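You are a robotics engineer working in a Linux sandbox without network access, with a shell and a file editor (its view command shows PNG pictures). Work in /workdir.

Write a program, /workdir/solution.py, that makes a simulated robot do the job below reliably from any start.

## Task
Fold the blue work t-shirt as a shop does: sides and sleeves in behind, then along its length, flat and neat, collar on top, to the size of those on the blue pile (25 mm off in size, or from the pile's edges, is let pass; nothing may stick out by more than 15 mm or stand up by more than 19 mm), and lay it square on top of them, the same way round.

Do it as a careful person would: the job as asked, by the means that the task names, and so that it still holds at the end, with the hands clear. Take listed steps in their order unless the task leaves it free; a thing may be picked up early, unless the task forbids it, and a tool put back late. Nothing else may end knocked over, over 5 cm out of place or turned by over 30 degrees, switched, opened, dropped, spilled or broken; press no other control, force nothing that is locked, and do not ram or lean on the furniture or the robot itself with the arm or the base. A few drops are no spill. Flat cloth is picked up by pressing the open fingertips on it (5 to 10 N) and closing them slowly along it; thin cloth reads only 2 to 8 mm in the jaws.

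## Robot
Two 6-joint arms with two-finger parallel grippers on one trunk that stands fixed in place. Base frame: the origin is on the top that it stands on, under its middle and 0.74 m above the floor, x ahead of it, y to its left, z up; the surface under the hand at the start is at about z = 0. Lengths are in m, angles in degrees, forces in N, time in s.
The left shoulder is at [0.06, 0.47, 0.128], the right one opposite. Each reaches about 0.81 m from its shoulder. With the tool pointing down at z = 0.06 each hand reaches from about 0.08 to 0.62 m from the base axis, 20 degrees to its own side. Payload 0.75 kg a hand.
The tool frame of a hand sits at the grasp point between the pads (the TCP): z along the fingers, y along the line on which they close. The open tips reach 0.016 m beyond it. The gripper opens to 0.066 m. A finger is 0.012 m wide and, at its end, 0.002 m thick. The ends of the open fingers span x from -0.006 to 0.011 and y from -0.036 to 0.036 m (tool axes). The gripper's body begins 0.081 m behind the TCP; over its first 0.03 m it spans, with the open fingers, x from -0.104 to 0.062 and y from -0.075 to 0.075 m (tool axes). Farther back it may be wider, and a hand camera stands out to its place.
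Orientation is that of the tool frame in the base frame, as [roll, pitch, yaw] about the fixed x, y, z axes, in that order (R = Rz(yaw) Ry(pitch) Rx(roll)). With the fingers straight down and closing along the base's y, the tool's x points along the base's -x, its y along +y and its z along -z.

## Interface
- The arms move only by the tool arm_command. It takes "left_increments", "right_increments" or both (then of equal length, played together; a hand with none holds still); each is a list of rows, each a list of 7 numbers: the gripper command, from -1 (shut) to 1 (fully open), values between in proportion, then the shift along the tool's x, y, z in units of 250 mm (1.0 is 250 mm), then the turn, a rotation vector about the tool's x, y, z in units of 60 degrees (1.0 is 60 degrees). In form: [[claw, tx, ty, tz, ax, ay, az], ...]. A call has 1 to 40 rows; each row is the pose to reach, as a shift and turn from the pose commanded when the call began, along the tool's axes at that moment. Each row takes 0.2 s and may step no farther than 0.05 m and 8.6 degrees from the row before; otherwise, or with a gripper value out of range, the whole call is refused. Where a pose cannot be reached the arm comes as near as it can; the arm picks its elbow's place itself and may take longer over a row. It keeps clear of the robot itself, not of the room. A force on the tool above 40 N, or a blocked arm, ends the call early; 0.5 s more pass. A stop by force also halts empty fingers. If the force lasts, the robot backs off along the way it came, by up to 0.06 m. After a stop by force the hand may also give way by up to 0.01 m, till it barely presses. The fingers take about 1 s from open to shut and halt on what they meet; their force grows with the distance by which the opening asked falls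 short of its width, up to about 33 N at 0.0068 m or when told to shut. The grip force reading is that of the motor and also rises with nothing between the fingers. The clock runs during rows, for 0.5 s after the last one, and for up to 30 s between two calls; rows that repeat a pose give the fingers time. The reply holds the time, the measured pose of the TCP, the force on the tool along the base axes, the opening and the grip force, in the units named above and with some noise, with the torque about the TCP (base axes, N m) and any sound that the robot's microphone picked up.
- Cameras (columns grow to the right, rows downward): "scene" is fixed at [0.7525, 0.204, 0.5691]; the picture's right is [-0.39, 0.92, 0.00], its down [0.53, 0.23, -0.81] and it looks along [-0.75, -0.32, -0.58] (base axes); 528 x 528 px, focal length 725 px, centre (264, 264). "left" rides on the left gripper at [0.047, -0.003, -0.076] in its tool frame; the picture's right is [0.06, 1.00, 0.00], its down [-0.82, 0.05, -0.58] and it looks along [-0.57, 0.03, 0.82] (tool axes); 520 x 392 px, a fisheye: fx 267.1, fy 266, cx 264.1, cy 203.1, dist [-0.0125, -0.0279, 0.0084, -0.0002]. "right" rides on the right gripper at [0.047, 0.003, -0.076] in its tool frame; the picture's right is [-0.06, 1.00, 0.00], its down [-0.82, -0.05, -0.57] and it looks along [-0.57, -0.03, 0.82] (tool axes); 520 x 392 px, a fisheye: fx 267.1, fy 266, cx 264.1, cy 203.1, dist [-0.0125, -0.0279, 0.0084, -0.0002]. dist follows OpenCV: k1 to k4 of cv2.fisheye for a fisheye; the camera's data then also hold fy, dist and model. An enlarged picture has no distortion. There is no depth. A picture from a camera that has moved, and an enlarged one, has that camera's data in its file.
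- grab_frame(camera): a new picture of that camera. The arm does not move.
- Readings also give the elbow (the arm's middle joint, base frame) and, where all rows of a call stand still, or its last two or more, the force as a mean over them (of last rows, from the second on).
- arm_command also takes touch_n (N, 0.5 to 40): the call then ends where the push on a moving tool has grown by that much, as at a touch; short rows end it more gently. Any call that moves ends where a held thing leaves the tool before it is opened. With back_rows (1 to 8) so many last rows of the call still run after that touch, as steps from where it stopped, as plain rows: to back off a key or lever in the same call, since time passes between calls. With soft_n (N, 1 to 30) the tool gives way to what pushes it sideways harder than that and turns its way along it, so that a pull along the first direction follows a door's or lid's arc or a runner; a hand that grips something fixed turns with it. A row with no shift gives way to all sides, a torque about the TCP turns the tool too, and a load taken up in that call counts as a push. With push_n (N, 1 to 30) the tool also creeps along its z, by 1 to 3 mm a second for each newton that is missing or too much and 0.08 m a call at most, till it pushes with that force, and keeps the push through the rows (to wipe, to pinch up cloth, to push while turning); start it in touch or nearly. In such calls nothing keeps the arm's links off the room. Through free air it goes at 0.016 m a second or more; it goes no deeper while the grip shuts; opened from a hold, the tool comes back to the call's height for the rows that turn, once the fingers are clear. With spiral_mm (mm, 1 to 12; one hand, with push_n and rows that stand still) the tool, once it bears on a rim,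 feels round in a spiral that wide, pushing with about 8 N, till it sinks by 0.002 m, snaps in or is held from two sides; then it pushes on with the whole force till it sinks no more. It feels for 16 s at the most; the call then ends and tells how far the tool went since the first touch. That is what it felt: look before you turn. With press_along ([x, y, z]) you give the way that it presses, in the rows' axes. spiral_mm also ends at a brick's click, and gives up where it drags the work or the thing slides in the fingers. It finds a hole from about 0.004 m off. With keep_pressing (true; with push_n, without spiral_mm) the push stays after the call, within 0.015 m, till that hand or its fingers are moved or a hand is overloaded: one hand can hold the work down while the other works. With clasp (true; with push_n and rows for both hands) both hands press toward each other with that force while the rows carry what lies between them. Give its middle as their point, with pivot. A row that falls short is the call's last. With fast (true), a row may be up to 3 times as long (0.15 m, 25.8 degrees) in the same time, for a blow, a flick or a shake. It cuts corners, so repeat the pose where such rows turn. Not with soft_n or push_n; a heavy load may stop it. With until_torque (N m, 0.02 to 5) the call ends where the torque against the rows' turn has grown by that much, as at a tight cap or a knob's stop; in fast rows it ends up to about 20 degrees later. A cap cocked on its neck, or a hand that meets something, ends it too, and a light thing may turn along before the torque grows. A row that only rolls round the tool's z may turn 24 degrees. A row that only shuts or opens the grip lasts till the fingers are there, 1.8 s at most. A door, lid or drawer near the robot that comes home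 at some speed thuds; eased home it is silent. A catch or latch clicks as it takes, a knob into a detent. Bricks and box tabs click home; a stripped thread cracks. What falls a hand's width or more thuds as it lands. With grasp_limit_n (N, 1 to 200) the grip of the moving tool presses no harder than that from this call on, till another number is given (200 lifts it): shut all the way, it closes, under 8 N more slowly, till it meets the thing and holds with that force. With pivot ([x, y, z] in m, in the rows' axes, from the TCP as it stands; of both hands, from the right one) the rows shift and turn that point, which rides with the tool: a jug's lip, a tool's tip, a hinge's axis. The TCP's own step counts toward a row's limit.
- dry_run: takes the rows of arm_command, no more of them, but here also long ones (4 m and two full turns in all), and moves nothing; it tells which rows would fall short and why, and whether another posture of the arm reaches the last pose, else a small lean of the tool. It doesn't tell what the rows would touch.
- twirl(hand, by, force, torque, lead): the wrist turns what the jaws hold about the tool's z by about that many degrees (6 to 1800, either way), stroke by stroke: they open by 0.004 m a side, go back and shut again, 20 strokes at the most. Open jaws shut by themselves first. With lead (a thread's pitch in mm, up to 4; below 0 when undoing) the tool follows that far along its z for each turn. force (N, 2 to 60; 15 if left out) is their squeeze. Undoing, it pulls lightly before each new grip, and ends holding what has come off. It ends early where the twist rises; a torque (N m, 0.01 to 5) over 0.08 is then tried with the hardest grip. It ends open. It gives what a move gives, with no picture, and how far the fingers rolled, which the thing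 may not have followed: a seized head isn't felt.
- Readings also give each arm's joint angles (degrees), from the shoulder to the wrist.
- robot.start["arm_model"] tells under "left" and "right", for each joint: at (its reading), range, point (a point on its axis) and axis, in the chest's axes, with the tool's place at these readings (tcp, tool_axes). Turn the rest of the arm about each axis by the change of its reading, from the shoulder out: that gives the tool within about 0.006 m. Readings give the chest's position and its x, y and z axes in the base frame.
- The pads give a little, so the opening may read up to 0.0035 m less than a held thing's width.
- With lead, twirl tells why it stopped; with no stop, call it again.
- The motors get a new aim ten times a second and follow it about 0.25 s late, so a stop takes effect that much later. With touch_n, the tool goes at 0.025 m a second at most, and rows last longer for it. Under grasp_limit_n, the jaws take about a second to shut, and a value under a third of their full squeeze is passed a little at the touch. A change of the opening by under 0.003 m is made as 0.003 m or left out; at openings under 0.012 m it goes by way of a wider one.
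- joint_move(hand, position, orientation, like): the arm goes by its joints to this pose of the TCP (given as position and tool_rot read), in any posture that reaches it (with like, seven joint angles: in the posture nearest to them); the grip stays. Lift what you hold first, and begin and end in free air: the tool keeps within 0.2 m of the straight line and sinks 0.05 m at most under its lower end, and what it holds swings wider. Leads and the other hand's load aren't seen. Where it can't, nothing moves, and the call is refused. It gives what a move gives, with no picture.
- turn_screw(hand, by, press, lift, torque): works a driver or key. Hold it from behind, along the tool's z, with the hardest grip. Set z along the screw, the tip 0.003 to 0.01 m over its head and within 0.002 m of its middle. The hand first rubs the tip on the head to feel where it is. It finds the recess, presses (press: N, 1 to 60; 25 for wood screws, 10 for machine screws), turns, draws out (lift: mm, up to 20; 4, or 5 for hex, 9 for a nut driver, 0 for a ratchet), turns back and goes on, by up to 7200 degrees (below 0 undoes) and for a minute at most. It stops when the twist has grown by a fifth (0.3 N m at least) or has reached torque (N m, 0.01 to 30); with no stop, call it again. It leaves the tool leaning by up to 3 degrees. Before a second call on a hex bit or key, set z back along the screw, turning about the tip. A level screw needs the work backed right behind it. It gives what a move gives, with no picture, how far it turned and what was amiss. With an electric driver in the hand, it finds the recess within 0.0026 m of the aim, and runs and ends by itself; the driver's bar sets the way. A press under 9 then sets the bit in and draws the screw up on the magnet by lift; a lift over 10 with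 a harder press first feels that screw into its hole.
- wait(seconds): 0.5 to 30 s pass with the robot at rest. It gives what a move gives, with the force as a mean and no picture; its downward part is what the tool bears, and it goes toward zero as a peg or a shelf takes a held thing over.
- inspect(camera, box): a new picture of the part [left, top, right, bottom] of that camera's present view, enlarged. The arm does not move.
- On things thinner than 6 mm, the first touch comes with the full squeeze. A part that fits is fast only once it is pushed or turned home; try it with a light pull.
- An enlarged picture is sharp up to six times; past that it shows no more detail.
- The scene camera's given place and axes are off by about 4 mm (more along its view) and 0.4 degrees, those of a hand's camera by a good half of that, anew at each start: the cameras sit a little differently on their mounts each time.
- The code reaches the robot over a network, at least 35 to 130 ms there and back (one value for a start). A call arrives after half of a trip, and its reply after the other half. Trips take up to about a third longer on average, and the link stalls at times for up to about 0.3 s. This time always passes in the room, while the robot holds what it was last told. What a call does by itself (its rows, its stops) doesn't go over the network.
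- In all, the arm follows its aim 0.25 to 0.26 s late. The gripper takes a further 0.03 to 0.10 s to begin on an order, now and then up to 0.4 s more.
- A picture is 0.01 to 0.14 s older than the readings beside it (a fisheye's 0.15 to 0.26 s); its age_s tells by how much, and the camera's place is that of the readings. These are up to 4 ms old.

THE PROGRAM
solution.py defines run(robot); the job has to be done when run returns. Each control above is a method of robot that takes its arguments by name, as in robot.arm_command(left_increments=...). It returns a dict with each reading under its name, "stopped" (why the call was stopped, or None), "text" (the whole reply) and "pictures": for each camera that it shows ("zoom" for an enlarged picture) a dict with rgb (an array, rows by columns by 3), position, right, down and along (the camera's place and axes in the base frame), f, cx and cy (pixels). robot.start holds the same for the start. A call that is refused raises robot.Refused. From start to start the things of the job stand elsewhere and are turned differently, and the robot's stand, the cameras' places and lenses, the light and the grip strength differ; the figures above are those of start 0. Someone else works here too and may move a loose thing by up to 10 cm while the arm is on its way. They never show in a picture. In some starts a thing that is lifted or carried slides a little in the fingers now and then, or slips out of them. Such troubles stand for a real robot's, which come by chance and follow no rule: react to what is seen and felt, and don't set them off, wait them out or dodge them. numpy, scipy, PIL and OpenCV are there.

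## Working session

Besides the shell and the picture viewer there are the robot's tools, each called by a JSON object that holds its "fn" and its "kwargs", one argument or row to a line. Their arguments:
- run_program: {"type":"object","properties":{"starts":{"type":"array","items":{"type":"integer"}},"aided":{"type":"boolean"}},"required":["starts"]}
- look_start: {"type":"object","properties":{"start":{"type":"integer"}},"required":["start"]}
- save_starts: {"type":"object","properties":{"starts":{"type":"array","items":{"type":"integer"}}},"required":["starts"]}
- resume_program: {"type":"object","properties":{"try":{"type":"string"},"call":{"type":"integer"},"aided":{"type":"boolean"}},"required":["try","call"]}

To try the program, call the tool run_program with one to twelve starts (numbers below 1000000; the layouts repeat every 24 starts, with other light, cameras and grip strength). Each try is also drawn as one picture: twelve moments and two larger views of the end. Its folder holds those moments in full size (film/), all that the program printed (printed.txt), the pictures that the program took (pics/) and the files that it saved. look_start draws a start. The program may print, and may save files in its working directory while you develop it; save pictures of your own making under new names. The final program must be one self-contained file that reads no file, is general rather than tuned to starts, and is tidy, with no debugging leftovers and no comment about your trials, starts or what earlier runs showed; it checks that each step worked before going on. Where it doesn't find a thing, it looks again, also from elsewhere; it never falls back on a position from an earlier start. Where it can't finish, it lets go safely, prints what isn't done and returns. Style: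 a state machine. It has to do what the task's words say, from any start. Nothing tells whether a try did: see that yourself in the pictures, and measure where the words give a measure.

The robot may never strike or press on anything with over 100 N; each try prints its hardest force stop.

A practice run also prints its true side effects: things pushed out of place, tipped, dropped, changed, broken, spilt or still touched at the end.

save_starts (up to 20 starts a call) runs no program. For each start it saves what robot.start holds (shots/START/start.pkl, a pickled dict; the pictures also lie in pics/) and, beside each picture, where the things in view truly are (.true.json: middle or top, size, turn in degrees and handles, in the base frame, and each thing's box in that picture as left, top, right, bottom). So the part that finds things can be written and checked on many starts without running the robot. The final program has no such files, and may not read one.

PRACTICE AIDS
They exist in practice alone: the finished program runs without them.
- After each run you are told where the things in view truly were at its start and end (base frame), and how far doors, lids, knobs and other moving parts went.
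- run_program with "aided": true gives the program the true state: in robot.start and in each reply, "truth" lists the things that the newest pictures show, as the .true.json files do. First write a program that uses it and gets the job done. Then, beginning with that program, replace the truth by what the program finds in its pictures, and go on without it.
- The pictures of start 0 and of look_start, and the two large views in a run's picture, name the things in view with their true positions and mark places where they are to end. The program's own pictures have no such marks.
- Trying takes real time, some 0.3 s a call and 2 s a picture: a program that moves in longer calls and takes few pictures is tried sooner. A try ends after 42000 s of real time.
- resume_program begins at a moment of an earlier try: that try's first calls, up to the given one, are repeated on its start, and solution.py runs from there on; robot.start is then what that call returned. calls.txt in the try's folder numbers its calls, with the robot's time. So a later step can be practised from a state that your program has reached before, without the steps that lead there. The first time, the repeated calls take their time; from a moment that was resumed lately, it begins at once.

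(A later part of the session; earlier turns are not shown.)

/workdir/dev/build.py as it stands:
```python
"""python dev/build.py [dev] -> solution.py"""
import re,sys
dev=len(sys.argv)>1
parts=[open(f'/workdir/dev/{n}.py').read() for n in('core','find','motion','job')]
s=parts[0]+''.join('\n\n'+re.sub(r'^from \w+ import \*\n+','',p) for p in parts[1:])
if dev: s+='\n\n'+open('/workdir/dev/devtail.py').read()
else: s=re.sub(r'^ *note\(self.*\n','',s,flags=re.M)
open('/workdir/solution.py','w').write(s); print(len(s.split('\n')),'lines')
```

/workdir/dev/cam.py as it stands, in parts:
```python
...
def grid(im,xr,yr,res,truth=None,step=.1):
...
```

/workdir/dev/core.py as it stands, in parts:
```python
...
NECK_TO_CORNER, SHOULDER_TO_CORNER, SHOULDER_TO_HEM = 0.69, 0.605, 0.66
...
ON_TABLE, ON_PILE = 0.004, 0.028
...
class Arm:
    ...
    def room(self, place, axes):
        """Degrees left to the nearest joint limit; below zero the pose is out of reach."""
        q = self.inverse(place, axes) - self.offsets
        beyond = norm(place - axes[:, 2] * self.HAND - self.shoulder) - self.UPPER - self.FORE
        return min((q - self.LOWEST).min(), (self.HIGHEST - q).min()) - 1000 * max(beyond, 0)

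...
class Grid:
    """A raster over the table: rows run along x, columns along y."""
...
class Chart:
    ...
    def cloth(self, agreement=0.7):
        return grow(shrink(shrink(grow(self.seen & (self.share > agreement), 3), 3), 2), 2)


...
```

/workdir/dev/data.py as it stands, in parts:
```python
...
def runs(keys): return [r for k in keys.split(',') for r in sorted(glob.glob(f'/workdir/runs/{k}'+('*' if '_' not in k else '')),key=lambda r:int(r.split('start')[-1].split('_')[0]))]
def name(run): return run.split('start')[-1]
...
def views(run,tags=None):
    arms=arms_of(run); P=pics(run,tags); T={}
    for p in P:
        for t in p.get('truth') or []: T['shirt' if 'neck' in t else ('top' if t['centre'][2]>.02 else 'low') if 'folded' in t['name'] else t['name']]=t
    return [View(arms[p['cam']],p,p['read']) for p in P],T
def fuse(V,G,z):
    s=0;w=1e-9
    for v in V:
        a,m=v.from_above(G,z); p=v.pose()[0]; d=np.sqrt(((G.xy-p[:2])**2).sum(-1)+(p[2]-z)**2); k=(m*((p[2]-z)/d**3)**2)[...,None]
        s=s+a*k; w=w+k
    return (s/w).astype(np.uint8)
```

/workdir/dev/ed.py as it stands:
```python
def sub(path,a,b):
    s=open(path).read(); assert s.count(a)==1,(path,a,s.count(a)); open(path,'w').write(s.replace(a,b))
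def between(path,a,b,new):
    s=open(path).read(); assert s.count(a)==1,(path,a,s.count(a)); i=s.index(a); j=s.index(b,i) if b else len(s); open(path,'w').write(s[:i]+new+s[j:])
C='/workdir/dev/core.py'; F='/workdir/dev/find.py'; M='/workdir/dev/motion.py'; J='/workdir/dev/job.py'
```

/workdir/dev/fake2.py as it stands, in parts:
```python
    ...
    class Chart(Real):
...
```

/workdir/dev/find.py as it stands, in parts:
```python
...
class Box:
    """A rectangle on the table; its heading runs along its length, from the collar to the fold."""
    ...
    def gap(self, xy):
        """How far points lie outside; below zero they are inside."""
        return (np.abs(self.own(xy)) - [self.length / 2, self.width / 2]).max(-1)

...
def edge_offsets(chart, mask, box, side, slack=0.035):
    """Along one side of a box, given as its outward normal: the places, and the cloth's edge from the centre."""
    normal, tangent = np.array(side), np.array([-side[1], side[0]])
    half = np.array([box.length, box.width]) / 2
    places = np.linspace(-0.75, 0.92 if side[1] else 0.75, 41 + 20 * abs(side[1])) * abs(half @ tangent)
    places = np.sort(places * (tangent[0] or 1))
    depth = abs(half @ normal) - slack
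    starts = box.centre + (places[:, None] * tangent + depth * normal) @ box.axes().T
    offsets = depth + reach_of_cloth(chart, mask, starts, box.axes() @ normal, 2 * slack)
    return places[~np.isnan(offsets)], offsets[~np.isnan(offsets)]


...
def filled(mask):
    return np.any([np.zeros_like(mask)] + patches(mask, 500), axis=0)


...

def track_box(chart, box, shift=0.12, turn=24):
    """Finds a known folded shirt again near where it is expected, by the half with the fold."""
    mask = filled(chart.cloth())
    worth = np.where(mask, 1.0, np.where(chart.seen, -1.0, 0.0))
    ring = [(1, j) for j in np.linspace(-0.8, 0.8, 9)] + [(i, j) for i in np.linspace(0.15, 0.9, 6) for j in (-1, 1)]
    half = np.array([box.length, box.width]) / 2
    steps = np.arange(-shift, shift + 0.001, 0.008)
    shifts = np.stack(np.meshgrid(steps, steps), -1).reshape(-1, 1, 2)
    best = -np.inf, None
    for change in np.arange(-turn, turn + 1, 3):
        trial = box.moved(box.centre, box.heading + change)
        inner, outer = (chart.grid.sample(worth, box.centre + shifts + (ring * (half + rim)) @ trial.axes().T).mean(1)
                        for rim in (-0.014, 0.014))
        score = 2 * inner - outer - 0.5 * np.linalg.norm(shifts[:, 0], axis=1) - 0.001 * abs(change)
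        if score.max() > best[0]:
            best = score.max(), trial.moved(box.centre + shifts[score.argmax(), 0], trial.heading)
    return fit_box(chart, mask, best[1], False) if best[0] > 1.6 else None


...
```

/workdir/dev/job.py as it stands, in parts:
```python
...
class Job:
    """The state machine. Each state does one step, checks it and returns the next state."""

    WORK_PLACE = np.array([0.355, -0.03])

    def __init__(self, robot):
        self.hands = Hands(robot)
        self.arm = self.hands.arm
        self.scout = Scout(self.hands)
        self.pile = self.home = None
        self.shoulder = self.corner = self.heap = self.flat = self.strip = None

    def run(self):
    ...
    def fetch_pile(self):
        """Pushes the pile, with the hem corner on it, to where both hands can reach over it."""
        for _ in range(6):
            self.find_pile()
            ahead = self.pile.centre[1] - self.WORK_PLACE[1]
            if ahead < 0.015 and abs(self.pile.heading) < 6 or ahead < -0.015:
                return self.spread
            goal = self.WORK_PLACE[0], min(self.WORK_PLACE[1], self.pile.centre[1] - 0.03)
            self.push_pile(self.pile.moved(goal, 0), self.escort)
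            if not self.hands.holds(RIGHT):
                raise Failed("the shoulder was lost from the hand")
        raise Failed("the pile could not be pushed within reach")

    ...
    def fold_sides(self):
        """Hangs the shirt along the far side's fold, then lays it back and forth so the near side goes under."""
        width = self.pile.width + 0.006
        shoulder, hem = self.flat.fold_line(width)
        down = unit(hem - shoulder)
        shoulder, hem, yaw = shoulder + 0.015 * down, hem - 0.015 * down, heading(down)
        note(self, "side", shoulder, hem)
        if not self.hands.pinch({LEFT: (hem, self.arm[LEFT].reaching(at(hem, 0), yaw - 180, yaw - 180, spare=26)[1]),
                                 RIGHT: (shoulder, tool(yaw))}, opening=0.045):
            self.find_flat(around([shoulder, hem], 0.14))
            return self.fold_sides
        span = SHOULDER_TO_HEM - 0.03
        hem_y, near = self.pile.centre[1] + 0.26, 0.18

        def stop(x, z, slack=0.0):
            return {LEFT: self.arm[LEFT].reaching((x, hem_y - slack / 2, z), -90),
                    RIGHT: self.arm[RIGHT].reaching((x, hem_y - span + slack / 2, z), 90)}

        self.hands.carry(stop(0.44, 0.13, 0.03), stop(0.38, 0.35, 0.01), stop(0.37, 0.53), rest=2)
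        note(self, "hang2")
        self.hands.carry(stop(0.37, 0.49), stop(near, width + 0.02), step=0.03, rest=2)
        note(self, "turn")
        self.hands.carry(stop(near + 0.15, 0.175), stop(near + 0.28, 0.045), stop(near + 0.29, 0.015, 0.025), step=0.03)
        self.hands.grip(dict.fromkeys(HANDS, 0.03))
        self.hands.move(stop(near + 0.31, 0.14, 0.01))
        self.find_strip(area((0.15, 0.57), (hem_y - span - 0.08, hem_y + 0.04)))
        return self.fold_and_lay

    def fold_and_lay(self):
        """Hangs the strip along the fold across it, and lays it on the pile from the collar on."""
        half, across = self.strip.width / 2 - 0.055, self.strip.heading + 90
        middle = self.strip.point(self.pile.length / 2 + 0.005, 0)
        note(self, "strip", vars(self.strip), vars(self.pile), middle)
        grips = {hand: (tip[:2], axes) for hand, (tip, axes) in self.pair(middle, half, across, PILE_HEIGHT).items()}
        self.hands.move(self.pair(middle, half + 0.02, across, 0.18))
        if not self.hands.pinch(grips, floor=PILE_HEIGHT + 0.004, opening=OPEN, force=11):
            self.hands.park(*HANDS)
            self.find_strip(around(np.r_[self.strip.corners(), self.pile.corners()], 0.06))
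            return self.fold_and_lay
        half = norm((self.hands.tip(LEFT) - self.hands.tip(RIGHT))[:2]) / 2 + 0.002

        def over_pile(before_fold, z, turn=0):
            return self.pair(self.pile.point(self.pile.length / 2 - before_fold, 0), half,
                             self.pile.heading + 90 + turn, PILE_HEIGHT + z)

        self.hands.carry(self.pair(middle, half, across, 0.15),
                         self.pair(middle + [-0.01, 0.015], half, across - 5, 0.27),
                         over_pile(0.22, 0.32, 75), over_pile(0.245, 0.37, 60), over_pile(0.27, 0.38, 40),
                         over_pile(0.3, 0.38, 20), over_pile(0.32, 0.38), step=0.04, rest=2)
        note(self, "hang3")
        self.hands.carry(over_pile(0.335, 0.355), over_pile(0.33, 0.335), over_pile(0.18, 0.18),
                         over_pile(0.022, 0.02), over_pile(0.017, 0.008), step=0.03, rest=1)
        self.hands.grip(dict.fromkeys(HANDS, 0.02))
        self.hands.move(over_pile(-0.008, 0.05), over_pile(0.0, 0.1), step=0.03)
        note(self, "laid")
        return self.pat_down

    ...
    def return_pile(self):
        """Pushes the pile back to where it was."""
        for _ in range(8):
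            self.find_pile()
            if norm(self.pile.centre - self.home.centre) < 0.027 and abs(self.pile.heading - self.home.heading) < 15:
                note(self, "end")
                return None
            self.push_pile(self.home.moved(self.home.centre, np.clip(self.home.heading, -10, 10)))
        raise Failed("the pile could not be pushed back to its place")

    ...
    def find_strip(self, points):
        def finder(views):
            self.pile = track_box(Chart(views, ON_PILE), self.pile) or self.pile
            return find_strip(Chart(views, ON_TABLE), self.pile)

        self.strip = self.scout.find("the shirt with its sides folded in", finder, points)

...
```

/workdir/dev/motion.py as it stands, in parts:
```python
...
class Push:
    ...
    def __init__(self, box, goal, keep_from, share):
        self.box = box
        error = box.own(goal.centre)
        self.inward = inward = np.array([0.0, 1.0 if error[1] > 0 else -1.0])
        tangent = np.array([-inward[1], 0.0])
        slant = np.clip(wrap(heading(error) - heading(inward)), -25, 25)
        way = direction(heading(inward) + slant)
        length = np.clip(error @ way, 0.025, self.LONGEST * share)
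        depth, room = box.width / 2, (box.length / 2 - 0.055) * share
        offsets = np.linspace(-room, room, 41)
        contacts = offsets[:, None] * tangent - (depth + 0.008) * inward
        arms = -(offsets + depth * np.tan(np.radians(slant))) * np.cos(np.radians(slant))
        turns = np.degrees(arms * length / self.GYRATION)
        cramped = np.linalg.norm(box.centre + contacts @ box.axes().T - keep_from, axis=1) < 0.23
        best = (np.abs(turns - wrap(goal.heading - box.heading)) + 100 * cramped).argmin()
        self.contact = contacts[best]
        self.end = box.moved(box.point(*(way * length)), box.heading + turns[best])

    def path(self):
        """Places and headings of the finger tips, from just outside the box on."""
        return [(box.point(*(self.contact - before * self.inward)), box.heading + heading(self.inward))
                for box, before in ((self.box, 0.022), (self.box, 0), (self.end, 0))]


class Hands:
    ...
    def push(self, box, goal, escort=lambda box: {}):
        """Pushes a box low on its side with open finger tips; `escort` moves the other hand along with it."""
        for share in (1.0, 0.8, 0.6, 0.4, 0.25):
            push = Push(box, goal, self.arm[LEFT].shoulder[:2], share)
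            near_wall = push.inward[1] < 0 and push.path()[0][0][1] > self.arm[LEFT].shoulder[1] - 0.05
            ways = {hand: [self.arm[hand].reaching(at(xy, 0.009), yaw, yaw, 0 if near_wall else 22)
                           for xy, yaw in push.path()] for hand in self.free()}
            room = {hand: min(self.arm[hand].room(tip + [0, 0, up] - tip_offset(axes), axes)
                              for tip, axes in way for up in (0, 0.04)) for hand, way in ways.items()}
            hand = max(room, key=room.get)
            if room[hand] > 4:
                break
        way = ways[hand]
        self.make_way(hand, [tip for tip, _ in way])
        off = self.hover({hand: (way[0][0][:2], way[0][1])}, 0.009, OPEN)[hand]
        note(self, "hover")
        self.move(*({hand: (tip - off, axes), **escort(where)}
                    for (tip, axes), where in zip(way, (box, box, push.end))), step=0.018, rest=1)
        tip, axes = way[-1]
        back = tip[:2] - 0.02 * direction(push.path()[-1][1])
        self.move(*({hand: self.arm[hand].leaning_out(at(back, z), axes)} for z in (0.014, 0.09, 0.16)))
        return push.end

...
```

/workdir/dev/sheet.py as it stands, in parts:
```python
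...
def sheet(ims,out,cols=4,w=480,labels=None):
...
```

```bash
cd /workdir/dev; python - <<'E'
from ed import *
between(F,'def track_box(','    half = np.array([box.length, box.width]) / 2\n    steps','''def track_box(chart, box, cover=None, shift=0.12, turn=24):
    """Finds a known folded shirt again near where it is expected, by the half with the fold."""
    mask = filled(chart.cloth())
    worth = np.where(mask, 1.0, np.where(chart.seen, -1.0, 0.0))
    if cover is not None:
        worth[cover.gap(chart.grid.xy) < 0.008] = 0
    ring = [(1, j) for j in np.linspace(-0.85, 0.85, 13)] + [(i, j) for i in np.linspace(0.2, 0.9, 5) for j in (-1, 1)]
''')
sub(F,"if best[0] > 1.6 else None","if best[0] > 1.5 else None")
sub(J,'''            self.pile = track_box(Chart(views, ON_PILE), self.pile) or self.pile
            return find_strip(Chart(views, ON_TABLE), self.pile)
''','''            strip = find_strip(Chart(views, ON_TABLE), self.pile)
            if strip is not None:
                whole = Box(strip.centre, strip.heading, 2 * NECK_TO_CORNER, strip.width)
                self.pile = track_box(Chart(views, ON_PILE), self.pile, whole) or self.pile
            return strip
''')
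sub(J,"    WORK_PLACE = np.array([0.355, -0.03])\n","    WORK_X, WORK_Y = (0.34, 0.37), -0.025\n")
sub(J,"self.WORK_PLACE[1]\n","self.WORK_Y\n")
sub(J,"ahead < -0.015:","ahead < -0.02:")
sub(J,"            goal = self.WORK_PLACE[0], min(self.WORK_PLACE[1], self.pile.centre[1] - 0.03)\n","            goal = np.clip(self.pile.centre[0], *self.WORK_X), min(self.WORK_Y, self.pile.centre[1] - 0.025)\n")
sub(J,"hem_y, near = self.pile.centre[1] + 0.26, 0.18","hem_y, near = 0.235, 0.18")
sub(J,"< 0.027 and","< 0.03 and")
sub(M,"            if room[hand] > 4:\n","            if room[hand] > 4 and (share < 0.5 or abs(push.end.heading - goal.heading) < 4):\n")
sub(M,"        depth, room = box.width / 2, (box.length / 2 - 0.055) * share\n","        depth, room = box.width / 2, (box.length / 2 - 0.055) * min(1, 2 * share)\n")
E
cd ..; python dev/build.py dev; N=8 python dev/fake2.py 0 1 2 3 4 5 6 7 8 9 10 11 12 13 14 17 19 21 22 23;  for n in 7 11; do echo == $n; grep -E "## (push|plan|strip)" /tmp/fake_start$n/log.txt | cut -c1-250; done
```

```text
1210 lines
== 0 time 183.8 calls 77 looks 49 pushes 4
== 1 time 194.6 calls 82 looks 50 pushes 4
    pat_down   call 66 jump left [ 37.  54.  30.  22.  79. -52.] [ 37.  41.  55.  24.  69. -58.] [0.49 0.05 0.11]
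== 2 time 165.8 calls 72 looks 48 pushes 2
== 3 time 167.8 calls 70 looks 44 pushes 2
== 4 time 189.8 calls 76 looks 46 pushes 4
    strip   call 54 margin left -3.1 [0.228 0.044 0.438]
== 5 time 195.8 calls 81 looks 48 pushes 5
== 6 time 185.4 calls 76 looks 48 pushes 4
== 7 time 164.2 calls 71 looks 47 pushes 3
== 8 time 184.4 calls 78 looks 48 pushes 4
    strip   call 56 margin left -7.4 [0.216 0.038 0.438]
== 9 time 186.4 calls 76 looks 47 pushes 4
== 10 time 188.4 calls 78 looks 50 pushes 4
== 11 time 182.2 calls 75 looks 47 pushes 4
== 12 time 185.0 calls 77 looks 48 pushes 4
== 13 time 198.6 calls 82 looks 50 pushes 4
== 14 time 165.2 calls 72 looks 45 pushes 2
== 17 time 191.6 calls 80 looks 50 pushes 4
    strip   call 60 margin left -4.8 [0.215 0.042 0.438]
== 19 time 182.6 calls 75 looks 46 pushes 4
== 21 time 185.0 calls 77 looks 48 pushes 4
== 22 time 181.0 calls 75 looks 45 pushes 4
== 23 time 168.4 calls 73 looks 49 pushes 2
== 7
## push [0.297 0.236] -7.761 0.34 -0.025 0
## plan [0.317 0.118] -7.79
## push [0.316 0.12 ] -8.645 0.34 -0.025 0
## plan [ 0.34  -0.025] -0.08
## strip {'centre': [0.34, -0.27], 'heading': 90.0, 'length': 0.347, 'width': 0.282} {'centre': [0.333, -0.029], 'heading': -2.951, 'length': 0.347, 'width': 0.278} [ 0.34  -0.092]
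## push [ 0.333 -0.029] -3.187 0.298 0.236 -7.761
## plan [0.298 0.236] -7.533
== 11
## push [0.37  0.307] -19.307 0.37 0.007 0
## plan [0.37  0.007] -0.552
## push [0.371 0.018] 3.108 0.37 -0.025 0
## plan [ 0.37  -0.025] 0.126
## strip {'centre': [0.34, -0.267], 'heading': 90.0, 'length': 0.348, 'width': 0.282} {'centre': [0.367, -0.027], 'heading': -1.46, 'length': 0.348, 'width': 0.28} [ 0.34  -0.088]
## push [ 0.367 -0.026] -1.46 0.37 0.274 -10.0
## plan [0.37  0.274] -9.498
## push [0.376 0.273] -7.441 0.371 0.307 -10.0
## plan [0.371 0.307] -10.083
```

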